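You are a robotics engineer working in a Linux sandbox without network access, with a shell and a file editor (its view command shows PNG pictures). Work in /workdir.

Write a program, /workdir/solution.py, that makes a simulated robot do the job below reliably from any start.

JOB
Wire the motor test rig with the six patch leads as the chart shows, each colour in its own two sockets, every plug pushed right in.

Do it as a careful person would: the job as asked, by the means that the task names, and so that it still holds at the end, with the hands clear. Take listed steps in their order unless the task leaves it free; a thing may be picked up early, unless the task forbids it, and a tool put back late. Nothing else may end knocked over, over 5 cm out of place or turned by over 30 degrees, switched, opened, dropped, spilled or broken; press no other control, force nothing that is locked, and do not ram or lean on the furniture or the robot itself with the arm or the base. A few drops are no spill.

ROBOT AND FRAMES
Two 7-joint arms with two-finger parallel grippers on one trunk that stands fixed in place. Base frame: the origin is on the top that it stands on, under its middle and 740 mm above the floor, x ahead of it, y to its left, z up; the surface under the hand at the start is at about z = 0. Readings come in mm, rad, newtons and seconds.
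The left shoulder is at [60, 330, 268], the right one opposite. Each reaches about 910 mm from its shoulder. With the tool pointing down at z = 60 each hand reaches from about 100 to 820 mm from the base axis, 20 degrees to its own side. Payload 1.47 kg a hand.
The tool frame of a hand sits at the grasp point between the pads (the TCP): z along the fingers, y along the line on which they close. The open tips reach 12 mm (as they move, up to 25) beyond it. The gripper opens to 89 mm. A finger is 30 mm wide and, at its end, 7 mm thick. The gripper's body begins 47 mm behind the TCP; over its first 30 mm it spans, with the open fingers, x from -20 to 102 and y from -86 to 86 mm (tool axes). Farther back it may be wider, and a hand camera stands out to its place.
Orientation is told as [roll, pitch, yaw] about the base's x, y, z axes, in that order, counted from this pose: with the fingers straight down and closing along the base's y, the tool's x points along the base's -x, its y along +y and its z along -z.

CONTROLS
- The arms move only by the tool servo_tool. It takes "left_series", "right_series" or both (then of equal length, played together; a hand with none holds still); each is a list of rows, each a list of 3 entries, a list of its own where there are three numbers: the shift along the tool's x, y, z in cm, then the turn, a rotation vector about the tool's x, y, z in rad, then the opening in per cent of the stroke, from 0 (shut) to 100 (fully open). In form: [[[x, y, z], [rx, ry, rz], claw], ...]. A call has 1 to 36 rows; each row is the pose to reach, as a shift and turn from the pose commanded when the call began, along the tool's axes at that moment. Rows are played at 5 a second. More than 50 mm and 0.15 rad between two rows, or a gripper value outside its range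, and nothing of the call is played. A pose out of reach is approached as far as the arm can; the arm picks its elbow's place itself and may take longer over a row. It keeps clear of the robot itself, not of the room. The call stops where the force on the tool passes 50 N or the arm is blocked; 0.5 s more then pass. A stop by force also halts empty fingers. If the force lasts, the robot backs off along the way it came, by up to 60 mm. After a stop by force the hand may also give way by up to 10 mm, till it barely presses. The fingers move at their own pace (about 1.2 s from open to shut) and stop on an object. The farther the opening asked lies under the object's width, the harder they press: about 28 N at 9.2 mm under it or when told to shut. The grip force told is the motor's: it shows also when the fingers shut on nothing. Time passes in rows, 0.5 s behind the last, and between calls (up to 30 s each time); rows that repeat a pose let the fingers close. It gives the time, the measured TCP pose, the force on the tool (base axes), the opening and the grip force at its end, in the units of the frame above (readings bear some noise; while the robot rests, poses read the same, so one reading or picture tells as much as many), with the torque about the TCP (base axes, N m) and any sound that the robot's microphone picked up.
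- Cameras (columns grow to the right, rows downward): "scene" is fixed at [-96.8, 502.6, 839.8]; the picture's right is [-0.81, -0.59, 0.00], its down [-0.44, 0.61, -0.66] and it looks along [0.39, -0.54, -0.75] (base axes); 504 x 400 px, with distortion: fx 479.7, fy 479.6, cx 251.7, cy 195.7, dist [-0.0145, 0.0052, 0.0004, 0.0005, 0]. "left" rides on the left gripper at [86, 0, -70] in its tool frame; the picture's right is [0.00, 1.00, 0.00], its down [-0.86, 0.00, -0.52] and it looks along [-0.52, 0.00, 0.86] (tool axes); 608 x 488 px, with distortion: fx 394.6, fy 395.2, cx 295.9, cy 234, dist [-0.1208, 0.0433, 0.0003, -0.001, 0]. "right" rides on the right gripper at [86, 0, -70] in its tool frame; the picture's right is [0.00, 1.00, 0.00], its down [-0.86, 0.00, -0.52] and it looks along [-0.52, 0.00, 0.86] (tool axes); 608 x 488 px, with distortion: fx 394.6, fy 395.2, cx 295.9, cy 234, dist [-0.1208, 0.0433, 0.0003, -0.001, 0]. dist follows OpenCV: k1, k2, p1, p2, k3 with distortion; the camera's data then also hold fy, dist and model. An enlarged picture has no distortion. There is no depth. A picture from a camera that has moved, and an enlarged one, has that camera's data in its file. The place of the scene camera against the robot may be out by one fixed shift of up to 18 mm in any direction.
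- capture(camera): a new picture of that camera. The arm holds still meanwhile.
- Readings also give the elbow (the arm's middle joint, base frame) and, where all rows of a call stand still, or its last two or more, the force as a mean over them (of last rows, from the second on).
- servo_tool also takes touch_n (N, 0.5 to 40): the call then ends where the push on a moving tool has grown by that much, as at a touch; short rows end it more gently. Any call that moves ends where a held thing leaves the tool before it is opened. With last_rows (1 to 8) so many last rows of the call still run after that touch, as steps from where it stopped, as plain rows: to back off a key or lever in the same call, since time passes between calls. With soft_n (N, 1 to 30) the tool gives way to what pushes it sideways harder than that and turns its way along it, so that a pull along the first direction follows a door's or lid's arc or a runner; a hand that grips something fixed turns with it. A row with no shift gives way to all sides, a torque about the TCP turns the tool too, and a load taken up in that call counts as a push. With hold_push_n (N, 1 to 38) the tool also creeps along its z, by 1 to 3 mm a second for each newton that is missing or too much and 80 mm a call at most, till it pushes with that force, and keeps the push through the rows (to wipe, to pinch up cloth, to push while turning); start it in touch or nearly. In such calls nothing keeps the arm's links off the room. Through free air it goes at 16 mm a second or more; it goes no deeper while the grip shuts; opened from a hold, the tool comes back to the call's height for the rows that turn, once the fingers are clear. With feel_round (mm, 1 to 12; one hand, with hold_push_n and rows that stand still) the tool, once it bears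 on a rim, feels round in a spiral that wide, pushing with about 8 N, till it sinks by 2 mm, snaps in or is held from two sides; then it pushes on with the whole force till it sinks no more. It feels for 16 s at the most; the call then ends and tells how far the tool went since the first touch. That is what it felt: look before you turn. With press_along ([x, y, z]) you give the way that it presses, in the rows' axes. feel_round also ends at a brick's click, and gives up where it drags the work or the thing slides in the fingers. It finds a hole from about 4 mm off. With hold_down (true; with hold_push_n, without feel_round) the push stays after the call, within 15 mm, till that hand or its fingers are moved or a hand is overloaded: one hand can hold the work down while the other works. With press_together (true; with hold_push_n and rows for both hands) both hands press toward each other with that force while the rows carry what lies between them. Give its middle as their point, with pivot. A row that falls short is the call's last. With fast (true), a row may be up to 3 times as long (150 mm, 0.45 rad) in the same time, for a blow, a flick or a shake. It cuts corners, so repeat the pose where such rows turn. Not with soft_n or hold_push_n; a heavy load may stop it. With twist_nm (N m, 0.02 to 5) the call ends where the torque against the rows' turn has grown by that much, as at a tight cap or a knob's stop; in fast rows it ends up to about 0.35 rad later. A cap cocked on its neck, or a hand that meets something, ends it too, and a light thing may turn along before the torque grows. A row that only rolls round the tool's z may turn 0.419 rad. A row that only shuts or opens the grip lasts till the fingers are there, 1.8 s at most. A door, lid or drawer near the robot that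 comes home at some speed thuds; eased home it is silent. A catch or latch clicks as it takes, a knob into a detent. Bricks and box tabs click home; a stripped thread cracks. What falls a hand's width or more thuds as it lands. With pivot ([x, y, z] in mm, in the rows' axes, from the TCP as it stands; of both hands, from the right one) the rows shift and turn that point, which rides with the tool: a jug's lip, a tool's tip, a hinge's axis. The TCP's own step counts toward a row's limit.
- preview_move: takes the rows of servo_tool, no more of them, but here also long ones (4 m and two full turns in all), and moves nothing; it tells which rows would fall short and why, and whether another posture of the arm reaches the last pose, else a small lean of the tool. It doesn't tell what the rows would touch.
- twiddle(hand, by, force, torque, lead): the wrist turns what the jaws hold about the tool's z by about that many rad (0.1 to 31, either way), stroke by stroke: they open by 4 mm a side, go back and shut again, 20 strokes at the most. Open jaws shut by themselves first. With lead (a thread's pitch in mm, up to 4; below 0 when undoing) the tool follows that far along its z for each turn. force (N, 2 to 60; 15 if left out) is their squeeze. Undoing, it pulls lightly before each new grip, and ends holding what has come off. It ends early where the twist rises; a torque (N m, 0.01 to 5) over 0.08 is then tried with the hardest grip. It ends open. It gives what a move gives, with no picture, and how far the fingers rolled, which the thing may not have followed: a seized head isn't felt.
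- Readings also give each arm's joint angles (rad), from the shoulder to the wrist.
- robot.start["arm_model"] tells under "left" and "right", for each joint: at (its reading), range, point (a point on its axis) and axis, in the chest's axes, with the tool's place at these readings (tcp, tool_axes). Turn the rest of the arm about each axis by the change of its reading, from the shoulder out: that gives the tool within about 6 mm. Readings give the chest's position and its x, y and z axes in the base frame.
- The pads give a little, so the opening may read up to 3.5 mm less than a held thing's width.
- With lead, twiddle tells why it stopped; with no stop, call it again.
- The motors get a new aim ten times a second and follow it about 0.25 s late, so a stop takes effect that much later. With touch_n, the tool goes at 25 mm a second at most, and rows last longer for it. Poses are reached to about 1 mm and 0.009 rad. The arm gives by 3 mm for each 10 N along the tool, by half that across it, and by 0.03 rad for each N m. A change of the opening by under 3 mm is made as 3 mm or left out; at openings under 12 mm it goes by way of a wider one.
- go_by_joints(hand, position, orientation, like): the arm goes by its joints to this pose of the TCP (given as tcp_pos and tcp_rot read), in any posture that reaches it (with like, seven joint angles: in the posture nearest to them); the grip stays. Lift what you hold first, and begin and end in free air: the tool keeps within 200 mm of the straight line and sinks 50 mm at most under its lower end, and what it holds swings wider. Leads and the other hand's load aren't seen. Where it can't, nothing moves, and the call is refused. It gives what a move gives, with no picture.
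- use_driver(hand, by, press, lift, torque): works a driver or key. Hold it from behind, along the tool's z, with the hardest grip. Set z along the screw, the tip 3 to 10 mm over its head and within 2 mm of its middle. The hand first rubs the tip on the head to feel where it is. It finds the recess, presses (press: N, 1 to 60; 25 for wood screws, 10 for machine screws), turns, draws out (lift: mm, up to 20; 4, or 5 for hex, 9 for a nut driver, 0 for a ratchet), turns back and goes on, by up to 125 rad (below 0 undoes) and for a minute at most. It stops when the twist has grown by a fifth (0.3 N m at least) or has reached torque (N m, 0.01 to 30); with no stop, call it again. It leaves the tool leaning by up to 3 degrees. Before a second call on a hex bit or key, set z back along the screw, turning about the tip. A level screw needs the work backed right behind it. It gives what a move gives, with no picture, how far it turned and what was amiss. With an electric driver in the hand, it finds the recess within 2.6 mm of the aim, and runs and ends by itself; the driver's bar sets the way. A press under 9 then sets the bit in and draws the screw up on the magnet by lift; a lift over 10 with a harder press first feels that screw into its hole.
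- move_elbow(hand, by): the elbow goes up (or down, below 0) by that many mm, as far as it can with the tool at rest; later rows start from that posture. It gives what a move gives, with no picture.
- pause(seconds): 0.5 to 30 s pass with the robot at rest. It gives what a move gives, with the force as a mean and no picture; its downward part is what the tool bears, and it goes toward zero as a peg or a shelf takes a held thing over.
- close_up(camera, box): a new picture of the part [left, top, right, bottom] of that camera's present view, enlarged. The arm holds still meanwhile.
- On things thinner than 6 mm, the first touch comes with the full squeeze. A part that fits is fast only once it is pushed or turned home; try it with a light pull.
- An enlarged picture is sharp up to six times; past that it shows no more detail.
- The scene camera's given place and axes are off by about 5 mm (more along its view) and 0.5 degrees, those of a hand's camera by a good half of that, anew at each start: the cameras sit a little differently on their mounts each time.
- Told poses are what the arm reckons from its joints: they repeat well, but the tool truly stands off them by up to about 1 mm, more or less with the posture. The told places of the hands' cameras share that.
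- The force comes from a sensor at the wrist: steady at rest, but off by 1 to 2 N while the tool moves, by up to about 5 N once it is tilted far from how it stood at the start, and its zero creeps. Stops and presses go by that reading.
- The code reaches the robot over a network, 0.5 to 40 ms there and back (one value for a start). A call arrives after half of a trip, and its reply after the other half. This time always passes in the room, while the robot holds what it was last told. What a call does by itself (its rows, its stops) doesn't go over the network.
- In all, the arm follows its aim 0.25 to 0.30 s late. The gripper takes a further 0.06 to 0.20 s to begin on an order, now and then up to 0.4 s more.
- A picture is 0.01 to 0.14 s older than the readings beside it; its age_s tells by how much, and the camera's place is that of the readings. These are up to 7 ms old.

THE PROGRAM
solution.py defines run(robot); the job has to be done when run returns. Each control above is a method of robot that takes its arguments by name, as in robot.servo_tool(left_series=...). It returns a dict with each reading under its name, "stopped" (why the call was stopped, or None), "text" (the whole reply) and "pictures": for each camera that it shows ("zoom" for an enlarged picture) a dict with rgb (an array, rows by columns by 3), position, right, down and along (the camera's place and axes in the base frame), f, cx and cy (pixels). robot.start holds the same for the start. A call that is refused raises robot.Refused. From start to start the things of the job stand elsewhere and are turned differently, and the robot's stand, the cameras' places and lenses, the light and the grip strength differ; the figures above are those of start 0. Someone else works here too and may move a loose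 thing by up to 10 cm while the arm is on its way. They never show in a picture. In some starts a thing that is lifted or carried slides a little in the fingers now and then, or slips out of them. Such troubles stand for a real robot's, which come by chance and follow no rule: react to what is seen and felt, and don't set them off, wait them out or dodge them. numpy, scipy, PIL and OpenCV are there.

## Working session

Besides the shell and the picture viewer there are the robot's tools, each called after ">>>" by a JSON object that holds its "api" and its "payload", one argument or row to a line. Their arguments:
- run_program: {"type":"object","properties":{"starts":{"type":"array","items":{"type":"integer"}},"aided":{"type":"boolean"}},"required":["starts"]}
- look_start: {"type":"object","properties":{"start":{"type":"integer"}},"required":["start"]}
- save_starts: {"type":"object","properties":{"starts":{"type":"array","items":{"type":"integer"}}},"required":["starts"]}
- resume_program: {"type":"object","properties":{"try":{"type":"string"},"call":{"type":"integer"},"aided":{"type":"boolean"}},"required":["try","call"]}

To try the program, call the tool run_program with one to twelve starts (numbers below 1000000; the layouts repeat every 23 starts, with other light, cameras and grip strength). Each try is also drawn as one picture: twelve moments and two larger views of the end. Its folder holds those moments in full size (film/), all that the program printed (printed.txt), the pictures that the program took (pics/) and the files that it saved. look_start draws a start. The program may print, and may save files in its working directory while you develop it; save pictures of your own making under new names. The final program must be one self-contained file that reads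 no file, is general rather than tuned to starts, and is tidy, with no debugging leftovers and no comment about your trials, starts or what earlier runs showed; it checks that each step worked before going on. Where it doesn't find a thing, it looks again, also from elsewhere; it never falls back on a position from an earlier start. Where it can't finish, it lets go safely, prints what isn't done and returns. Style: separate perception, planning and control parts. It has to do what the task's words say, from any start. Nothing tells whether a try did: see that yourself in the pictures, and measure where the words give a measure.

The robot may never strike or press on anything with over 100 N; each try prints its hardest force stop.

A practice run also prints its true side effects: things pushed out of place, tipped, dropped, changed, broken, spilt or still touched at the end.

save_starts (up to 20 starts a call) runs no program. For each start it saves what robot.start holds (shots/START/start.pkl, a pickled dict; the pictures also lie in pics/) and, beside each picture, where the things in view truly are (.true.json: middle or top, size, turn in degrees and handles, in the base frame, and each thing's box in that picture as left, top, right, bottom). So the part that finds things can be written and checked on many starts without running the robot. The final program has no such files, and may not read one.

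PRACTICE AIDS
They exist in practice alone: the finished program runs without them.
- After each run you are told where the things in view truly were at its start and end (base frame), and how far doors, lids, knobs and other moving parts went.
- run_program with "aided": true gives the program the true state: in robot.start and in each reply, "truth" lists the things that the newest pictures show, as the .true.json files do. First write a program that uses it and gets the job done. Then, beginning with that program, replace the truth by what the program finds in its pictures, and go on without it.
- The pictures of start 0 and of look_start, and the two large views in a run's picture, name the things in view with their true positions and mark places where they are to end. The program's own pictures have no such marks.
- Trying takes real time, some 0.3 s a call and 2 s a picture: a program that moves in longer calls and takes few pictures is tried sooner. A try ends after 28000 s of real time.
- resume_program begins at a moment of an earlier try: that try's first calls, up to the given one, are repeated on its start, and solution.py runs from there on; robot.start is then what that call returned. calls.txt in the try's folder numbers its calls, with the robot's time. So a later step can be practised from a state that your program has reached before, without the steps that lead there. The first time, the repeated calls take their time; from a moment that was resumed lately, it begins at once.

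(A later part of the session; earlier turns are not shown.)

```bash
cd /workdir; cat src/l_cell.py src/m_lookout.py src/e_zhang.py
```

```text
# ======================================================================
# Control: getting about the workstation and looking at things
# ======================================================================

class Cell:
    """The two arms in their room."""

    def __init__(self, arms):
        self.arms = arms
        self.rng = np.random.default_rng(0)
        self.parked = set()
        rig, lead = locate_rig([View(picture) for picture in arms.robot.start["pictures"].values()])
        if lead < 1.2:
            rig, lead = locate_rig([View(arms.picture(camera)) for camera in ("scene",) + HANDS])
        if lead < 1.1:
            raise Setback("the rig is not to be seen")
        self.room = Room(rig, arms.kinematics, arms.joints)

    @property
    def rig(self):
        return self.room.rig

    def go(self, hand, goal):
        """Brings an arm through free air to a posture, or to one near it of the same pose. Tells whether it could."""
        path = []
        for _ in range(8):
            if np.abs(self.arms.joints[hand] - goal).max() < 0.01:
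                return True
            path = path or free_path(self.room, hand, goal, self.rng)
            self.parked.discard(hand)
            aim = self.arms.swing(hand, path[0]) if path else None
            if aim is None:
                break
            off = np.abs(self.arms.joints[hand] - aim).max()
            if np.allclose(aim, goal):
                if off < 0.3:
                    return True
                break
            path = [] if off > 0.06 else path[int(np.allclose(aim, path[0])):]
        self.room.refused[hand] = self.room.refused[hand][-5:] + [goal]
        return False

    def go_to_best(self, hand, joints, costs):
        for k in np.argsort(costs)[:4]:
            if np.isfinite(costs[k]) and self.go(hand, joints[k]):
                return
        raise Setback(f"the {hand} arm has no way to get there")

    def park(self, hand):
        if hand not in self.parked:
            self.go_to_best(hand, *parking_choices(self.room, hand))
            self.parked.add(hand)

    def park_both(self):
        for hand in HANDS * 2:
            with contextlib.suppress(Setback):
                self.park(hand)

    def room_for(self, hand):
        return self.room if other_hand(hand) in self.parked else cleared_for(self.room, hand)

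    def hands_for(self, point):
        """Both hands, the handier for a place first."""
        return sorted(HANDS, key=lambda hand: np.linalg.norm((point - self.arms.kinematics[hand].shoulder)[:2])
                      + 150 * (hand in self.parked))

    def aim_camera(self, points, distance, **wishes):
        """Brings the camera of either hand to look at some points, and returns that hand."""
        choices = []
        for hand in self.hands_for(np.atleast_2d(points).mean(0)):
            joints, costs = look_choices(self.room_for(hand), hand, points, distance, **wishes)
            choices.append((costs.min(initial=np.inf) + 2.0 * len(choices), hand, joints, costs))
            if choices[0][0] < 5.0:
                break
        for _, hand, joints, costs in sorted(choices, key=lambda choice: choice[0]):
            try:
                self.park(other_hand(hand))
                self.go_to_best(hand, joints, costs)
                return hand
            except Setback:
                continue
        raise Setback("neither camera can be brought there")

    def sight_sockets_from_round_about(self, hand):
        """Looks at the sockets in widely different postures: (hand, joints, picture, sightings) for each look."""
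        self.park(other_hand(hand))
        sockets = self.rig.to_base(SOCKET_POINTS)
        sockets = sockets[np.argsort(np.abs(sockets[:, 1] - self.arms.kinematics[hand].shoulder[1]))]
        groups, looks = (sockets[:6], sockets[3:9], sockets[6:]), []
        for number in range(15):
            toward = unit(0.45 * level(2.4 * number) - UP)
            joints, costs = look_choices(self.room, hand, groups[number % 3], 260.0, toward)
            for _, earlier, _, _ in looks:
                costs += 5.0 * np.exp(-((joints - earlier) ** 2).sum(1) / 3.0)
            if len(looks) == 7 or costs.min(initial=np.inf) > 9.0:
                continue
            try:
                self.go_to_best(hand, joints, costs)
            except Setback:
                continue
            picture = self.arms.picture(hand)
            seen = sight_sockets(View(picture), self.rig)
            if len(seen) >= 5:
                looks.append((hand, self.arms.joints[hand], picture, seen))
        if len(looks) < 3:
            raise Setback(f"the {hand} camera doesn't find the sockets")
        return looks

    def calibrate(self):
        """Measures the rig's place and what the arms and their cameras are off by."""
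        looks = [look for hand in HANDS for look in self.sight_sockets_from_round_about(hand)]
        rig, self.arms.calibrations, misfit = calibrate(looks, self.rig, self.arms.kinematics)
        debug("calib", rig.place, round(misfit, 2), [len(s[3]) for s in looks])
        if misfit > 2.0:
            raise Setback("the sockets seen don't fit the rig")
        self.room = Room(rig, self.arms.kinematics, self.arms.joints)

    def read_wiring(self):
        """Finds the chart, and reads from it the two sockets of each colour."""
        guess, views = Chart(self.rig.to_base([180.0, 0.0, 0.0]), self.rig.place[2]), []
        points = guess.drawn(grid([-150, 0, 140], [-230, 0, 230]))
        for _ in range(4):
            views.append(self.arms.view(self.aim_camera(points, 480.0, toward=-guess.facing, unlike=views)))
            chart, share = locate_chart(views[-1], self.rig)
            wiring = read_chart(views[-1], chart) if share > 0.8 else None
            if wiring:
                self.room.chart = chart
                return wiring
        raise Setback("the chart can't be read")

# ======================================================================
# Control: looking for the plugs, and measuring them
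# ======================================================================

class Lookout:
    """Knows where the loose plugs were last seen, and which lead lay across which."""

    def __init__(self, cell):
        self.cell = cell
        spots = cell.rig.to_base(lifted(grid(np.arange(-320, 390, 40), np.arange(-500, 500, 40)), 0))
        spots = lifted(spots, cell.rig.height(spots))
        self.spots = spots[[cell.room.is_open_ground(spot + 400 * UP, spot + 5 * UP) for spot in spots]]
        racks = cell.rig.to_base(lifted(grid(np.linspace(-120, 120, 5), [-304, 304]), RACK_Z))
        self.hints = {colour: racks for colour in COLOURS}
        self.plugs = {colour: [] for colour in COLOURS}
        self.crossings, self.phantoms = set(), []

    def urgency(self, seated, reach):
        """For each spot, how far it is from where a plug that is still missing should be; inf if none can be there."""
        distances = np.full(len(self.spots), np.inf)
        for colour, partners in seated.items():
            known = partners + [plug for plug in self.plugs[colour] if plug.score > SURE_SCORE]
            if len(known) < 2:
                here = cKDTree(self.hints[colour][:, :2]).query(self.spots[:, :2])[0]
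                if known:
                    here[np.linalg.norm((self.spots - known[0].origin)[:, :2], axis=1) > LEAD_LENGTH + 10] = np.inf
                distances = np.minimum(distances, here)
        return np.where(distances < reach, distances, np.inf)

    def candidates(self, view, colours):
        """The plugs that a view seems to show, but for those that a closer look has not borne out."""
        return [(colour, plug) for colour, plug in find_plugs(view, self.cell.room, colours)
                if plug.score > (0.48 if colour in GREYS else 0.35)
                and not any(c == colour and np.linalg.norm((place - plug.middle)[:2]) < 10 for c, place in self.phantoms)]

    def note(self, view, seated):
        """Adds what a view shows to what is known."""
        for colour, plug in self.candidates(view, list(seated)):
            if all(13 < np.linalg.norm((plug.middle - partner.middle)[:2]) < 235 for partner in seated[colour]):
                plugs = sorted(self.plugs[colour] + [plug], key=lambda p: -p.score)
                self.plugs[colour] = [p for i, p in enumerate(plugs)
                                      if all(np.linalg.norm((p.middle - q.middle)[:2]) > 13 for q in plugs[:i])][:3]
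        self.crossings |= crossing_leads(view, self.cell.room, list(seated))

    def search(self, seated, reach):
        """Looks for the loose plugs of some colours within `reach` of where they should be.

        `seated` lists for each of these colours its plug that is home, if any."""
        arms, unseen = self.cell.arms, np.ones(len(self.spots), bool)
        for colour in seated:
            self.forget(colour)
        while np.isfinite(urgency := np.where(unseen, self.urgency(seated, reach), np.inf)).any():
            first = urgency.argmin()
            group = (np.linalg.norm(self.spots - self.spots[first], axis=1) < 300) & (urgency < urgency[first] + 95)
            unseen[first] = False
            try:
                hand = self.cell.aim_camera(self.spots[group], 380.0)
            except Setback:
                continue
            pose, eye = arms.poses[hand][None], arms.camera(hand).position
            shown = in_picture(pose, self.spots)[0] & ~self.cell.room.robot_hides(hand, arms.joints[hand][None], eye[None], self.spots)[0]
            unseen[first] = shown[first]
            unseen &= shown | (np.linalg.norm(self.spots - self.spots[first], axis=1) > 45)
            while np.isfinite(urgency := np.where(unseen & shown, self.urgency(seated, reach), np.inf)).any():
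                first = urgency.argmin()
                near = (np.linalg.norm(self.spots - self.spots[first], axis=1) < 110) & (urgency < urgency[first] + 95)
                view = arms.enlarged(hand, self.spots[near].mean(0), 112.0)
                self.note(view, seated)
                unseen &= ~(shown & view.contains(view.project(self.spots), 50))
                unseen[first] = False
        for colour, partners in seated.items():
            plugs = self.plugs[colour]
            self.plugs[colour] = [p for p in plugs if np.linalg.norm(p.origin - plugs[0].origin) < 235][:2 - len(partners)]
            if plugs:
                self.hints[colour] = np.array([plug.middle for plug in self.plugs[colour]])
        debug("search", " | ".join(c + "".join(" (%d,%d,%d)%.2f" % (*self.cell.rig.to_local(p.origin), p.score) for p in self.plugs[c]) for c in seated), [a + ">" + b for a, b in self.crossings if a in seated])

    def forget(self, colour):
        self.plugs[colour] = []
        self.crossings = {pair for pair in self.crossings if colour not in pair}

    def close_views(self, place, count):
        """Enlarged views of a place: one from above, the others from different sides."""
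        views = []
        for _ in range(count):
            try:
                views.append(self.cell.arms.enlarged(self.cell.aim_camera(place, 210.0, unlike=views), place, 48.0))
            except Setback:
                if len(views) < 2:
                    raise
        return views

    def measure(self, colour, rough):
        """The exact pose of a plug that was seen, and the leads round it."""
        views = self.close_views(rough.middle, 3)
        salient, possible = zip(*(lead_maps(view, view.px_per_mm(rough.middle)) for view in views))
        middle = triangulate(views, [maps[colour] for maps in salient], rough.middle)
        middles = np.vstack([middle, middle + 3 * np.eye(3), middle - 3 * np.eye(3), rough.middle])
        plug = fit_plug(views, [maps[colour] for maps in possible], middles, 10)
        debug("measure", colour, plug=plug, views=views, rig=self.cell.rig)
        if plug.score < 0.3:
            self.phantoms.append((colour, rough.middle))
        return settled(plug, self.cell.rig), Clutter(views, self.cell.rig, plug.middle, colour, plug)

    def measure_standing(self, colour, socket, count=3):
        """The exact pose of the plug in a socket, with a low score if there is none; and the leads round it."""
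        middle = socket + 14 * UP
        views = self.close_views(middle, count)
        possible = [lead_maps(view, view.px_per_mm(middle))[1][colour] for view in views]
        plug = StandingPlugFitter(views, possible, middle).fit(socket)
        debug("standing", colour, plug=plug, views=views, rig=self.cell.rig)
        return plug, Clutter(views, self.cell.rig, middle, colour, plug)

    def measure_hanging(self, colour, holder, anchor, aside):
        """The plug and the cable that hang from a point of a tool, as they are once that has turned them before the
        other hand's camera. That looks from its own side, or `aside` rad from there."""
        cell, arms, hand = self.cell, self.cell.arms, other_hand(holder)
        top = carried(arms.poses[holder], anchor[None])[0]
        near = top - (HANG - 25) * UP
        toward = unit(level(heading(near - arms.kinematics[hand].shoulder) + aside) - 0.6 * UP)
        cell.go_to_best(hand, *look_choices(cell.room, hand, near + grid([-40, 40], [-40, 40], [-45, 45]), 310.0, toward))
        turns = plan_turns(cell.room, holder, arms.poses[holder], top)
        if turns is None:
            raise Setback(f"the {holder} hand can't turn the lead")
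        shots = []
        for pose in turns:
            arms.reach_through(holder, [pose])
            arms.wait(1.0)
            shots.append((arms.enlarged(hand, near, 105.0), arms.poses[holder]))
        views = [view.moved(*motion(pose, arms.poses[holder])) for view, pose in shots]
        plug, cable = find_hanging(views, colour, carried(arms.poses[holder], anchor[None])[0])
        debug("hanging", colour, (plug.middle - top).round(), plug=plug, views=views, rig=cell.rig, dump=(colour, [(v.position, v.axes) for v in views], carried(arms.poses[holder], anchor[None])[0]))
        if plug.score < 0.42:
            raise Setback(f"no plug is to be seen on the hanging {colour} lead")
        return plug, cable

    def others(self, plug):
        """The loose plugs but for one."""
        return [p for plugs in self.plugs.values() for p in plugs
                if p.score > SURE_SCORE and np.linalg.norm((p.middle - plug.middle)[:2]) > 8]

# ======================================================================
# Perception: the plug at the lower end of a hanging lead
# ======================================================================

HANG = 165.0


def moved_parts(views):
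    """For each of four views from one place: where it differs from most of the others."""
    logs = [log_colours(cv2.GaussianBlur(view.rgb, (0, 0), 1.0)) for view in views]
    masks = []
    for log in logs:
        changes = [log - other for other in logs if other is not log]
        changes = [np.minimum(np.abs(change), np.abs(change - np.median(change, (0, 1)))).max(-1) for change in changes]
        masks.append(sigmoid((np.median(changes, 0) - 0.05) / 0.012).astype(np.float32))
    return masks


def find_hanging(views, colour, anchor):
    """The plug that hangs below `anchor`, and points of its cable.

    The views are of a camera that stood still while the lead was moved, each placed as if it were the other way round."""
    near = anchor - HANG * UP
    scales = [view.px_per_mm(near) for view in views]
    possible = [lead_maps(view, scale)[1][colour] for view, scale in zip(views, scales)]
    masks = [moved * maybe for moved, maybe in zip(moved_parts(views), possible)]
    points = near + grid(*[np.arange(-85, 86, 2.5)] * 2, np.arange(-40, 70, 2.5))
    merit = np.ones(len(points))
    for view, mask, scale in zip(views, masks, scales):
        inside, around = (cv2.GaussianBlur(mask, (0, 0), radius * scale) for radius in (4.0, 20.0))
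        merit *= sample(np.maximum(inside - around, 0), view.project(points)) + 0.08
    plugs = []
    while len(plugs) < 4 and not any(plug.score > 0.6 for plug in plugs):
        middle = points[merit.argmax()]
        merit[np.linalg.norm(points - middle, axis=1) < 10] = 0
        plugs.append(fit_plug(views, possible, np.vstack([middle, middle + 3 * np.eye(3), middle - 3 * np.eye(3)]), 10))
    plug = max(plugs, key=lambda p: p.evidence)
    return plug, hanging_cable(views, masks, plug, anchor)


def hanging_cable(views, masks, plug, anchor):
    """Points of the cable from a hanging plug's boot on, traced through what the masks show."""
    ways = np.array([unit(way) for way in grid(*[np.arange(-3, 4)] * 3) if np.abs(way).max() == 3])
    blurred = [cv2.GaussianBlur(mask, (0, 0), 1.2 * view.px_per_mm(plug.origin)) for view, mask in zip(views, masks)]
    trails, headings, merits = plug.boot_end[None, None], plug.boot[None], np.zeros(1)
    for _ in range(22):
        ahead = trails[:, -1:] + 5.0 * ways
        shown = np.mean([sample(image, view.project(ahead)) for view, image in zip(views, blurred)], 0)
        toward = unit(anchor - trails[:, -1]) @ ways.T
        totals = merits[:, None] + shown ** 2 - 1.0 * (1 - headings @ ways.T) ** 2 + 0.1 * toward
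        totals -= 3.0 * (segment_distance(ahead, plug.top, plug.tip) < BODY_RADIUS + 3)
        trail, way = np.unravel_index(np.argsort(-totals.ravel())[:40], totals.shape)
        trails = np.concatenate([trails[trail], ahead[trail, way][:, None]], 1)
        headings, merits = ways[way], totals[trail, way]
    return np.vstack([trails[0], np.linspace(trails[0, -1], anchor, 8)[1:]])
```

```bash
cd /workdir; cat src/n_handwork.py
```

```text
# ======================================================================
# Control: taking, setting in and pressing home
# ======================================================================

SEATED_TOP = BODY_FOOT - BODY_TOP
PLUG_WIDTHS, CABLE_WIDTHS = (10.0, 13.6), (0.9, 7.5)
HOME_SLACK, NO_PLUG = 0.8, -2.5  # how far above a seated top the pressing fingers may stop
MOST_MISSES = 3
STEEPEST_PITCH = np.radians(63.0)
PRESS_FORCES = (7.0, 12.0, 16.0, 19.0, 21.0, 23.0, 25.0, 27.0, 29.0, 30.0, 30.0, 30.0)


class Hold:
    """What a hand has of a lead, in the tool's axes: the point held, about where the cable falls from, and the plug."""

    def __init__(self, point, anchor, widths, plug=None):
        self.point, self.anchor, self.widths, self.plug = point, anchor, widths, plug
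        self.misses = 0

    @classmethod
    def of_plug(cls, plug):
        return cls(plug.origin, plug.boot_end + 15 * plug.boot, PLUG_WIDTHS, plug)


class Handwork:
    def __init__(self, cell):
        self.cell, self.arms = cell, cell.arms
        self.holds = {}

    def place(self, hand):
        """Where the point is that a hand holds."""
        return carried(self.arms.poses[hand], self.holds[hand].point[None])[0]

    def slipped(self):
        """The hands that have lost what they held."""
        return [hand for hand, hold in self.holds.items() if self.arms.openings[hand] < hold.widths[0]]

    def mind_lead(self, top, radius):
        """Keeps the other arm clear of a lead that hangs from a point."""
        self.cell.room.lead = (top, top - (HANG + 15) * UP, radius)

    def lower(self, hand, goal, touch, step=1.5):
        """Goes slowly toward a pose until it is there or touches; returns how far above it the hand stopped."""
        self.arms.move(hand, goal, step, touch_n=touch)
        return self.arms.poses[hand][2] - goal[2]

    def come_to_entry(self, carry, opening):
        if not self.cell.go(carry.hand, carry.entry):
            raise Setback(f"the {carry.hand} arm has no way to the plug")
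        if abs(self.arms.claws[carry.hand] * STROKE / 100 - opening) > 0.5:
            self.arms.set_opening(carry.hand, opening)

    def come_above(self, carry, opening, height):
        if other_hand(carry.hand) not in self.holds:
            self.cell.park(other_hand(carry.hand))
        self.come_to_entry(carry, opening)
        self.arms.reach_through(carry.hand, [raised(carry.route[0], height)], 20.0)

    def drift(self, hand, colour, plug):
        """Looks from above the grasp whether the plug is still there, and returns how far off it seems."""
        if not in_picture(self.arms.poses[hand][None], plug.middle[None]).all():
            return np.zeros(3)
        view = self.arms.enlarged(hand, plug.middle, 30.0)
        fitter = PlugFitter([view], [lead_maps(view, view.px_per_mm(plug.middle))[1][colour]], plug.middle)
        seen = fitter.refine(plug.origin, plug.frame, near_pose(plug, 1.5, 0.01))
        debug("drift", seen.middle - plug.middle, plug=seen, views=[view], rig=self.cell.rig)
        if fitter.colour_share(seen.origin[None], seen.frame[None])[0] < 0.3:
            raise Setback(f"the {colour} plug is no longer where it was")
        return (seen.middle - plug.middle) * (seen.score > 0.5)

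    def shut(self, hand, hold):
        """Shuts the fingers, and checks that what they hold is of the right width."""
        self.arms.set_opening(hand, 0.0)
        debug("shut", self.arms.openings[hand])
        if not hold.widths[0] < self.arms.openings[hand] < hold.widths[1]:
            raise Setback(f"the fingers shut to {self.arms.openings[hand]:.1f} mm")
        self.holds[hand] = hold

    def take(self, hand, pose, hold):
        allowed = 4.0 if hold.plug else 6.0
        if self.lower(hand, raised(pose, 5.0), 8.0, 5.0) > 3 or self.lower(hand, raised(pose, -0.6), 3.5, 1.0) > allowed:
            raise Setback(f"something stops the fingers {self.arms.poses[hand][2] - pose[2]:.0f} mm too high")
        self.shut(hand, hold)

    def catch(self, catch, colour):
        """Takes a plug that hangs in the air, after a closer look on the way in."""
        hand, grasp, views = catch.hand, catch.route[0], []
        plug = catch.held.carried_to(grasp)
        self.come_to_entry(catch, AIR_OPENING)
        try:
            for distance in (ENTRY_RISE, 50.0):
                self.arms.reach_through(hand, [drawn_back(grasp, distance)], 20.0)
                views.append(self.arms.enlarged(hand, plug.middle, 40.0))
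            fitter = PlugFitter(views, [lead_maps(view, view.px_per_mm(plug.middle))[1][colour] for view in views], plug.middle)
            origins = plug.origin + grid(*[np.arange(-8, 9, 2)] * 2) @ views[-1].axes[:, :2].T
            seen = fitter.best_of(origins, np.tile(plug.frame, (len(origins), 1, 1)), 1.5, 3, near_pose(plug, 2.0, 0.04))
            debug("nearer", (seen.middle - plug.middle) @ frames_of(grasp), round(np.degrees(np.linalg.norm(turn_between(plug.frame, seen.frame)))), plug=seen, views=views, rig=self.cell.rig)
            if seen.score < 0.35:
                raise Setback(f"the {colour} plug doesn't hang where it should")
            spin = seen.frame @ plug.frame.T
            grasp = moved_poses(grasp, spin, seen.origin - spin @ plug.origin)
            self.arms.reach_through(hand, [drawn_back(grasp, 40.0), grasp, grasp], 10.0)
            self.shut(hand, Hold.of_plug(seen.seen_from(self.arms.poses[hand])))
        except Setback:
            self.arms.set_opening(hand, AIR_OPENING)
            self.arms.move(hand, drawn_back(grasp, ENTRY_RISE), 20.0)
            raise

    def carry(self, ways):
        """Takes one hand or both through some poses, as long as they keep hold."""
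        for first in range(0, max(map(len, ways.values())), 7):
            for hand, poses in ways.items():
                if not arm_can_follow(cleared_for(self.cell.room, hand), hand, poses[first:first + 7], -15.0):
                    raise Setback(f"the {hand} arm has no room to go on")
            self.arms.reach_together({hand: poses[first:first + 7] for hand, poses in ways.items()}, 25.0)
            if self.slipped():
                raise Setback("the lead slipped out of the fingers")

    def let_go(self, hand):
        """Drops one end of a lead that the other hand holds too, and draws back."""
        del self.holds[hand]
        self.arms.set_opening(hand, 50.0)
        self.arms.wait(1.0)
        self.arms.move(hand, drawn_back(self.arms.poses[hand], 70.0), 20.0)

    def inspect(self, hand, colour):
        """How the plug now sits in the fingers: the other hand looks from the side."""
        cell, other, held = self.cell, other_hand(hand), self.holds[hand].plug
        cost, showing = plan_showing(cell.room, hand, self.arms.poses[hand], held) or (np.inf, None)
        if cost > 10.0:
            debug("inspect none", cost)
            return held
        self.carry({hand: showing[None]})
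        pose = self.arms.poses[hand]
        cell.go_to_best(other, *side_look_choices(cell.room, other, held, pose))
        view = self.arms.enlarged(other, held.carried_to(pose).origin + 6 * held.carried_to(pose).pin, 36.0)
        cell.park(other)
        seen = HeldPlugFitter(view, colour, pose).fit(held)
        debug("inspect", round(cost, 1), (seen.tip - held.tip) @ np.c_[np.cross([0, 1, 0], held.pin), held.pin], plug=seen.carried_to(pose), views=[view], rig=self.cell.rig, dump=(colour, held, pose, seen))
        return seen if seen.score > 0.35 else held

    def set_in(self, hand, held, socket, yaw):
        """Lowers the pin into the socket as far as it goes easily and the fingers allow, and lets go."""
        angles = upright_angles(held.pin, yaw)
        if angles[1] > STEEPEST_PITCH + 0.2:
            self.holds[hand].misses += MOST_MISSES
            raise Setback("the plug has turned too far in the fingers")
        angles[1] = min(angles[1], STEEPEST_PITCH)
        mouth = pose_with(held.tip, socket, angles)
        goal = raised(mouth, -min(14.5, carried(mouth, HAND_POINTS)[:, 2].min() - PANEL_Z - 0.3))

        def depth():
            return mouth[2] - self.arms.poses[hand][2]

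        self.arms.reach_through(hand, [raised(mouth, 12.0), raised(mouth, 3.0)])
        unloaded = self.arms.forces[hand]
        self.lower(hand, goal, 6.0)
        debug("depth", round(depth(), 1), "of", round(mouth[2] - goal[2], 1))
        if depth() < 4.0:
            self.arms.follow(hand, [self.arms.poses[hand]] * 3, hold_push_n=10.0, feel_round=4.0,
                             press_along=(-UP @ frames_of(mouth)).tolist())
            debug("feel", round(depth(), 1), (self.arms.poses[hand] - mouth)[:2], self.arms.forces[hand] - unloaded)
        self.bear_down(hand, (5.0, 7.0, 8.0, 8.0), unloaded, min(mouth[2] - 9.0, goal[2] + 4.0))
        debug("stood", round(depth(), 1))
        if depth() < 6.0 or self.arms.openings[hand] < PLUG_WIDTHS[0]:
            self.holds[hand].misses += 1
            self.arms.move(hand, raised(mouth, 28.0), 10.0)
            raise Setback("the pin didn't go into the socket")
        del self.holds[hand]
        self.arms.set_opening(hand, OPENING + 2)
        self.lift_off(hand, (10.0, 35.0, ENTRY_RISE))

    def lift_off(self, hand, heights):
        """Raises an empty hand; it need not keep exactly to its way."""
        with contextlib.suppress(Setback):
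            self.arms.reach_through(hand, [raised(self.arms.poses[hand], height) for height in heights])

    def bear_down(self, hand, forces, unloaded, floor):
        """Pushes down with each force in turn until the hand is below a height, eases off, and returns the height reached."""
        for force in forces:
            if self.arms.poses[hand][2] <= floor or self.arms.push(hand, force, unloaded)["stopped"]:
                break
        reached = self.arms.poses[hand][2]
        for _ in range(4):
            if np.linalg.norm(self.arms.forces[hand] - unloaded) > 2.5:
                self.arms.push(hand, 0.0, unloaded)
        return reached

    def press(self, touch):
        """Pushes on the top of the plug in a socket with the shut fingers, and returns how far it then stands proud."""
        hand, top = touch.hand, touch.route[0]
        self.come_above(touch, 0.0, 17.0)
        unloaded = self.arms.forces[hand]
        self.lower(hand, raised(top, -4.0), 4.0)
        proud = self.bear_down(hand, PRESS_FORCES, unloaded, top[2] + HOME_SLACK) - top[2]
        if proud < HOME_SLACK:
            proud = self.bear_down(hand, (10.0, 16.0), unloaded, top[2] + NO_PLUG) - top[2]
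        debug("press", round(proud, 1))
        self.lift_off(hand, (15.0, ENTRY_RISE))
        return proud

    def withdraw(self, hand):
        """Sets down whatever the hand holds, and lifts it clear with the fingers wide enough to keep hold of nothing."""
        def height():
            return self.cell.room.furniture_distance(carried(self.arms.poses[hand], HAND_POINTS)).min()

        self.holds.pop(hand, None)
        if self.arms.claws[hand] == 0 and self.arms.openings[hand] > 1.0:
            self.arms.move(hand, raised(self.arms.poses[hand], -max(height() - 8, 0)), 5.0, touch_n=5.0)
        if height() < ENTRY_RISE - 20:
            self.arms.set_opening(hand, OPENING + 2)
            tips = carried(self.arms.poses[hand], HAND_POINTS[HAND_POINTS[:, 2] > 15])
            above = raised(self.arms.poses[hand], max((self.cell.rig.height(tips, 25.0) + 3 - tips[:, 2]).max(), 3))
            self.arms.move(hand, above, 10.0)
            self.arms.set_opening(hand, 44.0)
            self.arms.move(hand, raised(above, ENTRY_RISE - height()), 20.0)
        self.arms.set_opening(hand, OPENING)
```

```bash
cd /workdir; cat src/o_job.py
```

```text
# ======================================================================
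# The job
# ======================================================================

STANDING_SCORE = 0.45
MOST_STEPS, MOST_TRIES, MOST_AIRS, MOST_PRESSES = 400, 14, 14, 5
PREFERRED_ORDER = ("red", "blue", "green", "yellow", "black", "white")


class Seat:
    """A plug in a socket, and what is known of it."""

    def __init__(self, plug):
        self.plug = plug
        self.home = self.stuck = self.checked = False
        self.presses = self.looks = 0


class Job:
    """Knows what is in the sockets and in the hands, and chooses each next step by that."""

    def __init__(self, cell, wiring):
        self.cell, self.wiring = cell, wiring
        self.arms, self.work, self.lookout = cell.arms, Handwork(cell), Lookout(cell)
        self.seats = {}
        self.errand, self.airs = None, 0  # the lead in the hands, and how many steps have been taken with it
        self.tries, self.tried_grasps = dict.fromkeys(COLOURS, 0), []
        self.faults = {name: [] for name in SOCKETS}  # the boot headings with which a plug didn't go home
        self.undoing = []  # the sockets whose plugs are to come out and be laid down

    @property
    def plugs(self):
        return {name: seat.plug for name, seat in self.seats.items()}

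    def colour_of(self, name):
        return next(colour for colour, names in self.wiring.items() if name in names)

    def partner_of(self, name):
        return next(other for other in self.wiring[self.colour_of(name)] if other != name)

    # ---- picking a lead up

    def next_colour(self, fresh):
        """Of the leads that are still loose: one that lies on the rig, else one that lies uppermost."""
        lookout = self.lookout

        def rank(colour):
            return (4 * sum(lower == colour and upper in fresh for upper, lower in lookout.crossings)
                    + 3 * (2 - sum(plug.score > SURE_SCORE for plug in lookout.plugs[colour]))
                    - 12 * within(BOARD, self.cell.rig.to_local(lookout.hints[colour])).any()
                    - 3 * sum(len(self.faults[name]) for name in self.wiring[colour])
                    + 1.5 * self.tries[colour] + 0.5 * PREFERRED_ORDER.index(colour))

        likeliest = lookout.hints[min(fresh, key=rank)]
        group = [c for c in fresh if cKDTree(likeliest).query(lookout.hints[c])[0].min() < 230]
        lookout.search({c: [] for c in group}, 125.0)
        if not any(plug.score > SURE_SCORE for c in group for plug in lookout.plugs[c]):
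            lookout.search({c: [] for c in group}, np.inf)
        return min(group, key=rank)

    def best_hand(self, place, plan):
        """The cheaper of the carries that `plan` makes for each hand; the second hand is asked only if need be."""
        best = None
        for penalty, hand in zip((0.0, 0.5), self.cell.hands_for(place)):
            if best is None or best.cost > GOOD_COST - 1:
                if carry := plan(self.cell.room_for(hand), hand):
                    carry.cost += penalty
                    best = cheapest([best, carry])
        return best

    def with_failures(self, poses, costs):
        """The costs of grasps, raised for those like one that has been tried."""
        for tried in self.tried_grasps:
            costs = costs + 3.0 * ((np.linalg.norm(poses[:, :3] - tried[:3], axis=1) < 8)
                                   & (np.linalg.norm(frames_of(poses) - frames_of(tried), axis=(1, 2)) < 0.4))
        return costs

    def lift_by_plug(self, plug, clutter, far_end):
        rolled, roll = rolled_down(plug)
        poses, costs = plug_grasps(self.cell.room, rolled, clutter, self.errand.others + self.lookout.others(plug))
        debug("grasps", costs[:3], round(np.degrees(roll)))
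        if len(poses) == 0:
            return None
        costs = self.with_failures(poses, costs) + 4.0 * roll ** 2
        lift = self.best_hand(plug.origin, lambda room, hand: plan_lift(room, hand, self.errand, rolled, poses, costs, far_end))
        if lift:
            lift.plug, lift.hold, lift.top = plug, Hold.of_plug(rolled.seen_from(lift.route[0])), -4
        return lift

    def lift_by_pinch(self, plug, clutter, far_end):
        room, others, options = self.cell.room, self.errand.others + self.lookout.others(plug), []
        for place, way, width, cost in pinch_places(clutter, self.errand.colour, plug):
            poses, costs = pinches(room, clutter, plug, others, place, way, width)
            if len(poses):
                options.append((place, width, poses, self.with_failures(poses, costs) + cost))
        for place, width, poses, costs in sorted(options, key=lambda option: option[3].min())[:4]:
            if lift := self.best_hand(place, lambda room, hand: plan_pinch(room, hand, place, poses, costs, far_end)):
                on_cable = width == 2 * CABLE_RADIUS
                anchor = place + 20 * unit(place - plug.origin) if on_cable else plug.boot_end + 15 * plug.boot
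                widths = PLUG_WIDTHS if width > BODY_RADIUS else CABLE_WIDTHS
                lift.hold = Hold(*in_tool(lift.route[:1], np.array([place, anchor]))[0], widths)
                lift.plug, lift.top = None if on_cable else plug, -1
                return lift
        return None

    def begin(self, colour):
        self.tries[colour] += 1
        self.airs = 0
        for seat in self.seats.values():
            seat.checked = False
        self.errand = Errand(self.cell.rig, colour, self.wiring[colour], self.plugs, self.faults)

    def grasp(self, lift):
        colour, hand = self.errand.colour, lift.hand
        debug("lift", colour, hand, "plug" if lift.hold.plug else "pinch" if lift.plug else "cable", round(lift.cost, 1), lift.route[0])
        self.tried_grasps.append(lift.route[0])
        self.work.come_above(lift, OPENING, 40.0)
        drift = self.work.drift(hand, colour, lift.plug) if lift.plug else np.zeros(3)
        self.work.take(hand, shifted(lift.route[0], drift), lift.hold)
        self.lookout.forget(colour)

    def pick_up(self, colour):
        """Takes a loose lead by a plug, or else by its cable, and holds it up."""
        self.begin(colour)
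        seen, measured, best = self.lookout.plugs[colour], [], None
        for rough in sorted(seen, key=lambda p: plug_grasps(self.cell.room, rolled_down(p)[0], None, [])[1].min(initial=5.0)):
            try:
                plug, clutter = self.lookout.measure(colour, rough)
            except Setback:
                continue
            if plug.score > 0.3:
                measured.append((plug, clutter, next((p for p in seen if p is not rough), None)))
            if plug.score > SURE_SCORE - 0.05:
                best = cheapest([best, self.lift_by_plug(*measured[-1])])
            if best and best.cost < GOOD_COST - 1:
                break
        if best is None or best.cost > GOOD_COST:
            best = cheapest([best] + [self.lift_by_pinch(*sight) for sight in measured])
        if best is None:
            raise Setback(f"no way to take the {colour} lead")
        self.grasp(best)
        self.work.carry({best.hand: best.part(0, best.top)})

    def pull_out(self, name):
        """Takes a plug out of its socket again; if its partner is in none, the whole lead is held up by it."""
        colour, seat, partner = self.colour_of(name), self.seats[name], self.plugs.get(self.partner_of(name))
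        self.begin(colour)
        if partner is None:
            self.lookout.hints[colour] = seat.plug.origin[None]
            self.lookout.search({colour: [seat.plug]}, 150.0)
        plug, clutter = self.lookout.measure_standing(colour, self.cell.rig.sockets[name])
        if plug.score < STANDING_SCORE:
            self.press_home(name)
            raise Setback(f"the {colour} plug in {name} can't be made out")
        if partner:
            self.errand.serve_both(name)
        lift = self.lift_by_plug(plug, clutter, None if partner else next(iter(self.lookout.plugs[colour]), None))
        if lift is None:
            raise Setback(f"no way to take the {colour} plug out again")
        self.seats[name] = Seat(seat.plug)
        self.grasp(lift)
        del self.seats[name]
        if name in self.undoing:
            self.airs = MOST_AIRS
        self.work.carry({lift.hand: lift.part(0, 1 if partner else lift.top)})

    # ---- with a lead in the hands

    def carry_on(self, hand, corners):
        """Takes a hand with its lead along some corners, with the other arm out of the way."""
        self.cell.park(other_hand(hand))
        carry = cheapest(carries_on(self.cell.room, hand, self.arms.poses[hand], Line(corners)))
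        if carry:
            self.work.carry({hand: carry.route[1:]})
        return carry is not None

    def catch_far_end(self, holder):
        """Holds the lead up with one hand, and takes the plug that hangs below with the other."""
        work, colour, hold, top = self.work, self.errand.colour, self.work.holds[holder], top_place(holder)
        place = work.place(holder)
        if np.linalg.norm(place - top) > 20 or np.linalg.norm(lean_and_twist(self.arms.poses[holder])[0]) > 0.05:
            work.mind_lead(place, 60.0)
            if not self.carry_on(holder, [(place, 0, 1, 0), (aloft(place), 0.3, 0.5, 0), (top, 1, 0, 0)]):
                self.airs = MOST_AIRS
                raise Setback(f"the {holder} hand can't hold the lead up")
        work.mind_lead(carried(self.arms.poses[holder], hold.anchor[None])[0], 75.0)
        plug, cable = self.lookout.measure_hanging(colour, holder, hold.anchor, (0.0, 0.7, -0.5)[(self.airs - 1) % 3])
        plan = plan_catch(self.cell.room, holder, self.arms.poses[holder], self.errand, plug, cable)
        if plan is None:
            raise Setback(f"no way to take the hanging {colour} plug")
        offer, catch = plan
        debug("catch", round(catch.cost, 1), catch.route[0], "slant", round(np.degrees(np.arccos(np.clip(catch.held.pin[2], -1, 1)))), catch.held.boot)
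        work.carry({holder: offer.route[1:]})
        work.mind_lead(offer.line.points[-1] + HANG * UP, 30.0)
        work.catch(catch, colour)

    def bring_in(self):
        """With both hands on a lead: brings it to the rig and sets one plug in, or else leaves it to one hand."""
        work, holds = self.work, self.work.holds
        weaker, surer = sorted(holds, key=lambda hand: -holds[hand].misses if holds[hand].plug else -np.inf)
        helds = {hand: hold.plug for hand, hold in holds.items()}
        fit = holds[weaker].plug and holds[weaker].misses < MOST_MISSES and not holds[surer].misses
        cost, descent = fit and plan_descent(self.cell.room, self.arms.poses, helds, self.errand, surer) or (np.inf, None)
        if cost < GOOD_COST + 1.5 + 1.0 * self.airs:
            work.carry({hand: carry.part(0, STEPS[-1]) for hand, carry in descent.items()})
            self.set_in(surer, helds[surer], descent[surer].route[-1][5])
            return
        plug = helds[surer].carried_to(self.arms.poses[surer])
        if release := plan_release(self.cell.room, weaker, self.arms.poses[weaker], work.place(weaker), plug):
            work.carry({weaker: release.route[1:]})
        work.let_go(weaker)

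    def set_in(self, hand, held, yaw):
        name, socket = self.errand.names[hand], self.errand.sockets[hand]
        boot = heading(frames_of(np.r_[0, 0, 0, upright_angles(held.pin, yaw)]) @ held.boot)
        try:
            self.work.set_in(hand, held, socket, yaw)
        except Setback:
            if self.work.holds[hand].misses == MOST_MISSES:
                self.note_fault(name, boot)
            raise
        self.seats[name] = Seat(seated_plug(socket, boot))
        debug("IN", self.errand.colour, name)

    def set_second_in(self, hand):
        """Shows the plug to the other hand, whose plug is in its socket, and sets it in."""
        hold, partner = self.work.holds[hand], self.plugs[self.partner_of(self.errand.names[hand])]
        self.cell.park(other_hand(hand))
        finish = hold.misses < MOST_MISSES and plan_finish(self.cell.room, hand, self.arms.poses[hand], hold.plug, self.errand, partner)
        if not finish:
            self.put_down()
            return
        self.work.carry({hand: finish.part(0, 2)})
        held, angles = self.work.inspect(hand, self.errand.colour), finish.route[-1][3:]
        self.work.carry({hand: pose_with(held.tip, self.errand.sockets[hand] + 30 * UP, angles)[None]})
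        self.set_in(hand, held, angles[2])

    def put_down(self):
        """Gives up on the lead in the hands. It is laid on a rack, or beside its socket if one plug is in."""
        *others, hand = self.work.holds
        for other in others:
            self.work.let_go(other)
        rig, colour, place = self.cell.rig, self.errand.colour, self.work.place(hand)
        partner = next((self.plugs[name] for name in self.wiring[colour] if name in self.seats), None)
        racks = [rig.to_base([[x, y, RACK_Z], [-x, y, RACK_Z]]) for y in (304, -304) for x in (70, -70)]
        try:
            if partner:
                nearer = 25 * level(heading(partner.origin - place))
                self.arms.move(hand, shifted(self.arms.poses[hand], nearer), 10.0, touch_n=8.0)
            else:
                self.work.mind_lead(place, 60.0)
                any(self.carry_on(hand, lay_corners(place, *ends)) for ends in racks[::int(side_of(hand))])
        finally:
            self.lookout.hints[colour] = self.work.place(hand)[None]
            self.work.withdraw(hand)

    def go_on_in_the_air(self):
        hand = next(iter(self.work.holds))
        partner = self.partner_of(self.errand.names[hand])
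        self.airs += 1
        if self.airs > MOST_AIRS:
            self.put_down()
        elif len(self.work.holds) == 2:
            self.bring_in()
        elif partner not in self.seats:
            self.catch_far_end(hand)
        elif self.seats[partner].presses == 0:
            self.press_home(partner)
        else:
            self.set_second_in(hand)

    # ---- with the plugs in their sockets

    def note_fault(self, name, boot):
        """A plug didn't go home, as when a cable lies under it. It is to be tried at another heading; every second time
        before its partner, with the cable held up; and every fourth time before the leads that run close by."""
        self.faults[name].append(boot)
        if len(self.faults[name]) % 2 == 0:
            self.undoing = [name]
        if len(self.faults[name]) % 4 == 0:
            self.undoing.append(self.partner_of(name))
            for names in self.wiring.values():
                if set(names) <= set(self.seats):
                    course = cable_course(*(self.plugs[other] for other in names))
                    if np.linalg.norm(course - self.cell.rig.sockets[name], axis=1).min() < 45:
                        self.undoing += names

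    def give_up_on(self, name):
        seat = self.seats[name]
        seat.home, seat.stuck = False, True
        self.note_fault(name, heading(seat.plug.boot))
        raise Setback(f"the {self.colour_of(name)} plug is not home in {name}")

    def press_home(self, name):
        """Presses on a plug with a free hand; that tells whether it is there, and whether it is home."""
        seat, top = self.seats[name], self.cell.rig.sockets[name] + SEATED_TOP * UP
        others = [plug for other, plug in self.plugs.items() if other != name]
        seat.presses += 1
        seat.stuck |= seat.presses > MOST_PRESSES
        if self.work.holds:
            touch = plan_touch(self.cell.room, other_hand(next(iter(self.work.holds))), top, others)
        else:
            touch = self.best_hand(top, lambda room, hand: plan_touch(room, hand, top, others))
        if touch is None or (self.work.holds and touch.cost > GOOD_COST):
            raise Setback(f"no way to press the plug in {name}")
        proud = self.work.press(touch)
        if proud < NO_PLUG:
            del self.seats[name]
            self.lookout.hints[self.colour_of(name)] = top[None]
            raise Setback(f"there is no plug in {name}")
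        if proud > HOME_SLACK:
            self.give_up_on(name)
        seat.home, seat.stuck = True, False
        debug("SEATED", name, sum(seat.home for seat in self.seats.values()))

    def look_at(self, name):
        """Looks whether a plug is still home. If it doesn't seem so, it is pressed and looked at once more."""
        seat = self.seats[name]
        seat.checked = True
        plug, _ = self.lookout.measure_standing(self.colour_of(name), self.cell.rig.sockets[name], 2 + seat.looks)
        seen, proud = plug.score > STANDING_SCORE, plug.origin[2] - PANEL_Z - BODY_FOOT > 1.3
        if seat.looks == 0 and (proud or not seen):
            seat.looks, seat.home, seat.checked = 1, False, False
        elif seen and proud:
            self.give_up_on(name)

    # ---- step by step

    def step(self):
        """Does the next thing; tells whether there was any left to do."""
        self.cell.room.lead = None
        hopeful = [colour for colour in self.wiring if self.tries[colour] < MOST_TRIES]
        seats = {name: seat for name, seat in self.seats.items() if self.colour_of(name) in hopeful}
        self.undoing = [name for name in self.undoing if name in seats]
        if self.work.holds:
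            self.go_on_in_the_air()
        elif self.undoing:
            self.pull_out(self.undoing[0])
        elif lone := [name for name in seats if self.partner_of(name) not in seats]:
            self.pull_out(lone[0])
        elif unpressed := [name for name, seat in self.seats.items() if not seat.home and not seat.stuck]:
            self.press_home(unpressed[0])
        elif stuck := [name for name, seat in seats.items() if seat.stuck]:
            self.pull_out(stuck[0])
        elif fresh := [colour for colour in hopeful if not set(self.wiring[colour]) & set(seats)]:
            self.pick_up(self.next_colour(fresh))
        elif unchecked := [name for name, seat in self.seats.items() if seat.home and not seat.checked]:
            self.look_at(min(unchecked, key=list(SOCKETS).index))
        else:
            return False
        return True

    def recover(self):
        """After a setback: notes what the hands have lost, and lifts the empty ones clear."""
        for hand in self.work.slipped():
            self.lookout.hints[self.errand.colour] = self.work.place(hand)[None]
            del self.work.holds[hand]
        for hand in set(HANDS) - self.cell.parked - set(self.work.holds):
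            with contextlib.suppress(Setback):
                self.work.withdraw(hand)

    def wire(self):
        for _ in range(MOST_STEPS):
            try:
                if not self.step():
                    return
            except Setback as setback:
                print("Setback:", setback)
                self.recover()

    def finish(self):
        """Lets go of what is still held, takes both hands away, and says what isn't done."""
        with contextlib.suppress(Setback):
            if self.work.holds:
                self.put_down()
        self.cell.room.lead = None
        self.cell.park_both()
        undone = [f"{colour} in {name}" for colour, names in self.wiring.items() for name in names
                  if name not in self.seats or not self.seats[name].home]
        print("Not plugged in: " + ", ".join(undone) if undone else "All six leads are plugged in as the chart shows.")


def set_up(robot):
    """Finds the rig, calibrates the arms by it and reads the chart; None if that doesn't work in a few goes."""
    arms = Arms(robot)
    for _ in range(3):
        try:
            cell = Cell(arms)
            cell.calibrate()
            return Job(cell, cell.read_wiring())
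        except Setback as setback:
            print("Setback:", setback)
    return None


def run(robot):
    job = set_up(robot)
    if job is None:
        print("Nothing is plugged in: the rig or its chart can't be made out.")
        return
    job.wire()
    job.finish()
```

```bash
cd /workdir; cp -r src src_v3; cat dev/ed.py; cat dev/pin.py dev/pin2.py; ls /tmp/m_*.pkl; cat dev/base.py; cat dev/replay.py
```

```text
def sub(f,a,b,n=1):
    f='/workdir/src/'+f; s=open(f).read(); assert s.count(a)>=1,(f,a); open(f,'w').write(s.replace(a,b) if n==0 else s.replace(a,b,n))
def cut(f,a,b,new=''):
    f='/workdir/src/'+f; s=open(f).read(); i=s.index(a); j=s.index(b,i) if b else len(s); open(f,'w').write(s[:i]+new+s[j:])
import sys
from dbg import *
def measured(run, idx, colour):
    d='/workdir/runs/'+run
    rig,view,log=run_views(d)
    ids=[i for i in range(idx,idx-16,-1) if log[i][0]=='close_up'][:3][::-1]
    views=[view(i) for i in ids]
    line=[l for l in open(d+'/dbg.txt') if l.startswith(f'[{idx} ') and 'measure' in l][0]
    loc=np.array(line.split(' at [')[1].split(']')[0].split(),float); rough=rig.to_base(loc)
    salient, possible = zip(*(lead_maps(v, v.px_per_mm(rough)) for v in views))
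    middle = triangulate(views, [maps[colour] for maps in salient], rough)
    middles = np.vstack([middle, middle + 3 * np.eye(3), middle - 3 * np.eye(3), rough])
    plug = fit_plug(views, [maps[colour] for maps in possible], middles, 10)
    room=plain_room(rig.place[:2],d)
    return room,settled(plug,rig),Clutter(views,rig,plug.middle,colour,plug)
if __name__=='__main__':
  for run,idx,colour in [('035_start2',302,'green'),('035_start2',312,'green'),('035_start2',1193,'red'),('035_start2',1204,'red'),('035_start5',727,'red'),('035_start5',737,'red'),('035_start2',1309,'white'),('035_start2',1320,'white')]:
    f=f'/tmp/m_{run}_{idx}.pkl'
    if not os.path.exists(f):
        o=measured(run,idx,colour)
        pickle.dump((o[0].rig.place,o[1].origin,o[1].frame,o[1].score,o[2].__dict__),open(f,'wb'))
    place,o,fr,sc,cl=pickle.load(open(f,'rb')); room=plain_room(place[:2]); plug=Plug(o,fr,sc); clutter=Clutter.__new__(Clutter); clutter.__dict__=cl
    print(run,idx,colour,room.rig.to_local(plug.origin),'pin',plug.pin,'boot',plug.boot)
    opts=[]
    for place, way, width, cost in pinch_places(clutter, colour, plug):
        poses, costs = pinches(room, clutter, plug, [], place, way, width)
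        if len(poses): opts.append((costs.min()+cost,place,width,poses,costs+cost))
    print('  places',len(pinch_places(clutter, colour, plug)),'ok',len(opts))
    for c,place,width,poses,costs in sorted(opts,key=lambda o:o[0])[:4]:
        r=[plan_pinch(room,h,place,poses,costs,None) for h in HANDS]
        print('   ',round(c,1),room.rig.to_local(place),width,len(poses),[x and round(x.cost,1) for x in r])
from dbg import *
import sys
def get(run,idx):
    place,o,fr,sc,cl=pickle.load(open(f'/tmp/m_{run}_{idx}.pkl','rb')); room=plain_room(place[:2]); plug=Plug(o,fr,sc); clutter=Clutter.__new__(Clutter); clutter.__dict__=cl
    return room,plug,clutter
for run,idx,colour in [('035_start2',302,'green'),('035_start2',312,'green'),('035_start2',1193,'red'),('035_start2',1204,'red'),('035_start5',737,'red')]:
    room,plug,clutter=get(run,idx)
    print(run,idx,plug.score)
    for place, way, width, cost in pinch_places(clutter, colour, plug)[:7]:
        turned, pitch, offset = grid([0, np.pi, 0.3, -0.3, np.pi + 0.3, np.pi - 0.3], [0, -0.35, 0.35, -0.6, 0.6],[-12, -10, -5, 0, 5, 10, 12]).T
        angles = np.c_[0 * pitch, pitch, way + turned]
        poses = np.array([pose_with(np.array([x, 0, FINGER_END]), place - 9 * UP, a) for x, a in zip(offset, angles)])
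        tips = carried(poses, HAND_POINTS[HAND_POINTS[:, 2] > 15])
        poses = raised(poses, np.maximum((room.rig.height(tips, 1.0) - tips[..., 2]).max(1), 0))
        x, _, z = in_tool(poses, place[None])[:, 0].T
        thick = np.vstack([BOOT_SPHERES[:3], PLUG_SPHERES[:5]]) if width < BODY_RADIUS else BOOT_SPHERES
        gaps = np.min([finger_gaps(in_tool(poses, sphere_centres(plug, thick) - rise * UP), thick[:, 3], inner, OPENING) for rise, inner in ((0, width + 3), (5, OPENING), (12, OPENING), (20, OPENING))], 0)
        a,b,c=(FINGER_END - z > 1.0) , (np.abs(x) < 12.5) , (gaps > -0.5); f=np.isfinite(furniture_costs(room,poses))
        print('  ',room.rig.to_local(place),width,'deep',a.sum(),'x',(a&b).sum(),'gap',(a&b&c).sum(),'furn',(a&b&c&f).sum(), 'furn only',(a&b&f).sum())
print(SURE_SCORE)
room,plug,clutter=get('035_start2',1309)
place,way,width,cost=pinch_places(clutter,'white',plug)[1]
poses,costs=pinches(room, clutter, plug, [], place, way, width); print(poses)
for hand in HANDS:
    j,n=room.kinematics[hand].postures(poses,room.joints[hand]); print(hand,len(j), np.sort(room.arm_margin(hand,j))[::-1][:10] if len(j) else '')
/tmp/m_035_start2_1193.pkl
/tmp/m_035_start2_1204.pkl
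/tmp/m_035_start2_1309.pkl
/tmp/m_035_start2_1320.pkl
/tmp/m_035_start2_302.pkl
/tmp/m_035_start2_312.pkl
/tmp/m_035_start5_727.pkl
/tmp/m_035_start5_737.pkl
import numpy as np, cv2, pickle, time
from scipy.spatial.transform import Rotation as Rot
R0 = np.diag([-1.0, 1.0, -1.0])
def rpy2R(r): return Rot.from_euler('xyz', r).as_matrix() @ R0
def R2rpy(R): return Rot.from_matrix(R @ R0).as_euler('xyz')
def unit(v):
    v=np.asarray(v,float); return v/(np.linalg.norm(v,axis=-1,keepdims=True)+1e-12)
class Bot:
    def __init__(s, robot):
        s.r=robot; s.last=robot.start; s.claw={h:100.0 for h in('left','right')}; s.log=[]
        for h in s.claw:
            if s.last[h+'_opening']<85: s.claw[h]=0.0
    def upd(s,o):
        s.last={**s.last,**o}; return o
    def pose(s,h): return np.array(s.last[h+'_tcp_pos']), rpy2R(s.last[h+'_tcp_rot'])
    def rows(s,h,p,R,claw,step=40,ang=0.13):
        p0,Rr=s.pose(h)
        d=Rr.T@(np.array(p,float)-p0); w=Rot.from_matrix(Rr.T@R).as_rotvec()
        n=int(max(1,np.ceil(np.linalg.norm(d)/step),np.ceil(np.linalg.norm(w)/ang)))
        return [[list(d*k/n/10),list(w*k/n),claw] for k in range(1,n+1)]
    def move(s,h,p,R=None,claw=None,step=40,ang=0.13,**kw):
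        if claw is not None: s.claw[h]=claw
        if R is None: R=s.pose(h)[1]
        while True:
            rows=s.rows(h,p,R,s.claw[h],step,ang)
            o=s.upd(s.r.servo_tool(**{h+'_series':rows[:36]},**kw))
            if len(rows)<=36 or o['stopped']: break
        if o['stopped']: print('stopped',o['stopped'])
        return o
    def grip(s,h,claw):
        s.claw[h]=claw
        return s.upd(s.r.servo_tool(**{h+'_series':[[[0,0,0],[0,0,0],claw]]}))
    def cap(s,c):
        o=s.upd(s.r.capture(camera=c)); s.log.append(o); return o['pictures'][c]
    def zoom(s,c,box):
        o=s.upd(s.r.close_up(camera=c,box=[int(b) for b in box])); s.log.append(o); return o['pictures']['zoom']
    def save(s,name='log.pkl'): pickle.dump(s.log,open(name,'wb'))
def project(pic,P):
    P=np.atleast_2d(P)-pic['position']
    z=P@pic['along']; x=P@pic['right']/z; y=P@pic['down']/z
    if 'dist' in pic:
        k1,k2,p1,p2,k3=pic['dist']; r2=x*x+y*y; g=1+k1*r2+k2*r2*r2
        x,y=x*g+2*p1*x*y+p2*(r2+2*x*x), y*g+p1*(r2+2*y*y)+2*p2*x*y
    return np.c_[pic['f']*x+pic['cx'],pic.get('fy',pic['f'])*y+pic['cy']]
def around(pic,P,r):
    u,v=project(pic,P)[0]; return [u-r,v-r*0.8,u+r,v+r*0.8]
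CAM=np.array([86.0,0,-70]); LOOK=unit([-0.517,0,0.856])
def view(target,dist,R):
    return np.array(target)-R@LOOK*dist-R@CAM
def tr(b,col):
    return [(t['centre'],t['yaw'],t['tilt']) for t in b.last.get('truth',[]) if t['name']==col+' banana plug']
def step(b,h,d,n=3,**kw):
    R=b.pose(h)[1]; v=list(R.T@np.array(d,float)/10)
    return b.upd(b.r.servo_tool(**{h+'_series':[[v,[0,0,0],b.claw[h]]]*n},**kw))
def snd(o): return [l for l in o['text'].split('\n') if l.split(':')[0] not in ('clock','chest position','chest axes') and not l.startswith(('left','right'))]
np.set_printoptions(precision=2,suppress=True,linewidth=200)
import pickle,sys,numpy as np
sys.path.insert(0,'/workdir/dev')
from dbg import *
run,a,b,sock=sys.argv[1],int(sys.argv[2]),int(sys.argv[3]),sys.argv[4]
d='/workdir/runs/'+run; log=pickle.load(open(d+'/log.pkl','rb')); rig=Rig(*pickle.load(open(d+'/cal2.pkl','rb'))[0])
p=dict(log[0][2]['pictures']['scene']); p['rgb']=np.zeros((400,504,3),np.uint8); u=View(p).project(rig.sockets[sock][None]+40*UP)[0]
box=[int(u[0]-63),int(u[1]-50),int(u[0]+63),int(u[1]+50)]
calls=[(n,kw) for n,kw,o in log[a+1:b+1] if not isinstance(o,str)]
open('/workdir/solution.py','w').write(f'''
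CALLS={calls!r}
def run(robot):
    robot.close_up(camera="scene",box={box})
    for n,kw in CALLS:
        if n=="servo_tool" and len(kw.get("left_series",kw.get("right_series")))>3 and "touch_n" not in kw and len(kw)==1:
            pass
        r=getattr(robot,n)(**kw)
        robot.close_up(camera="scene",box={box})
''')
```

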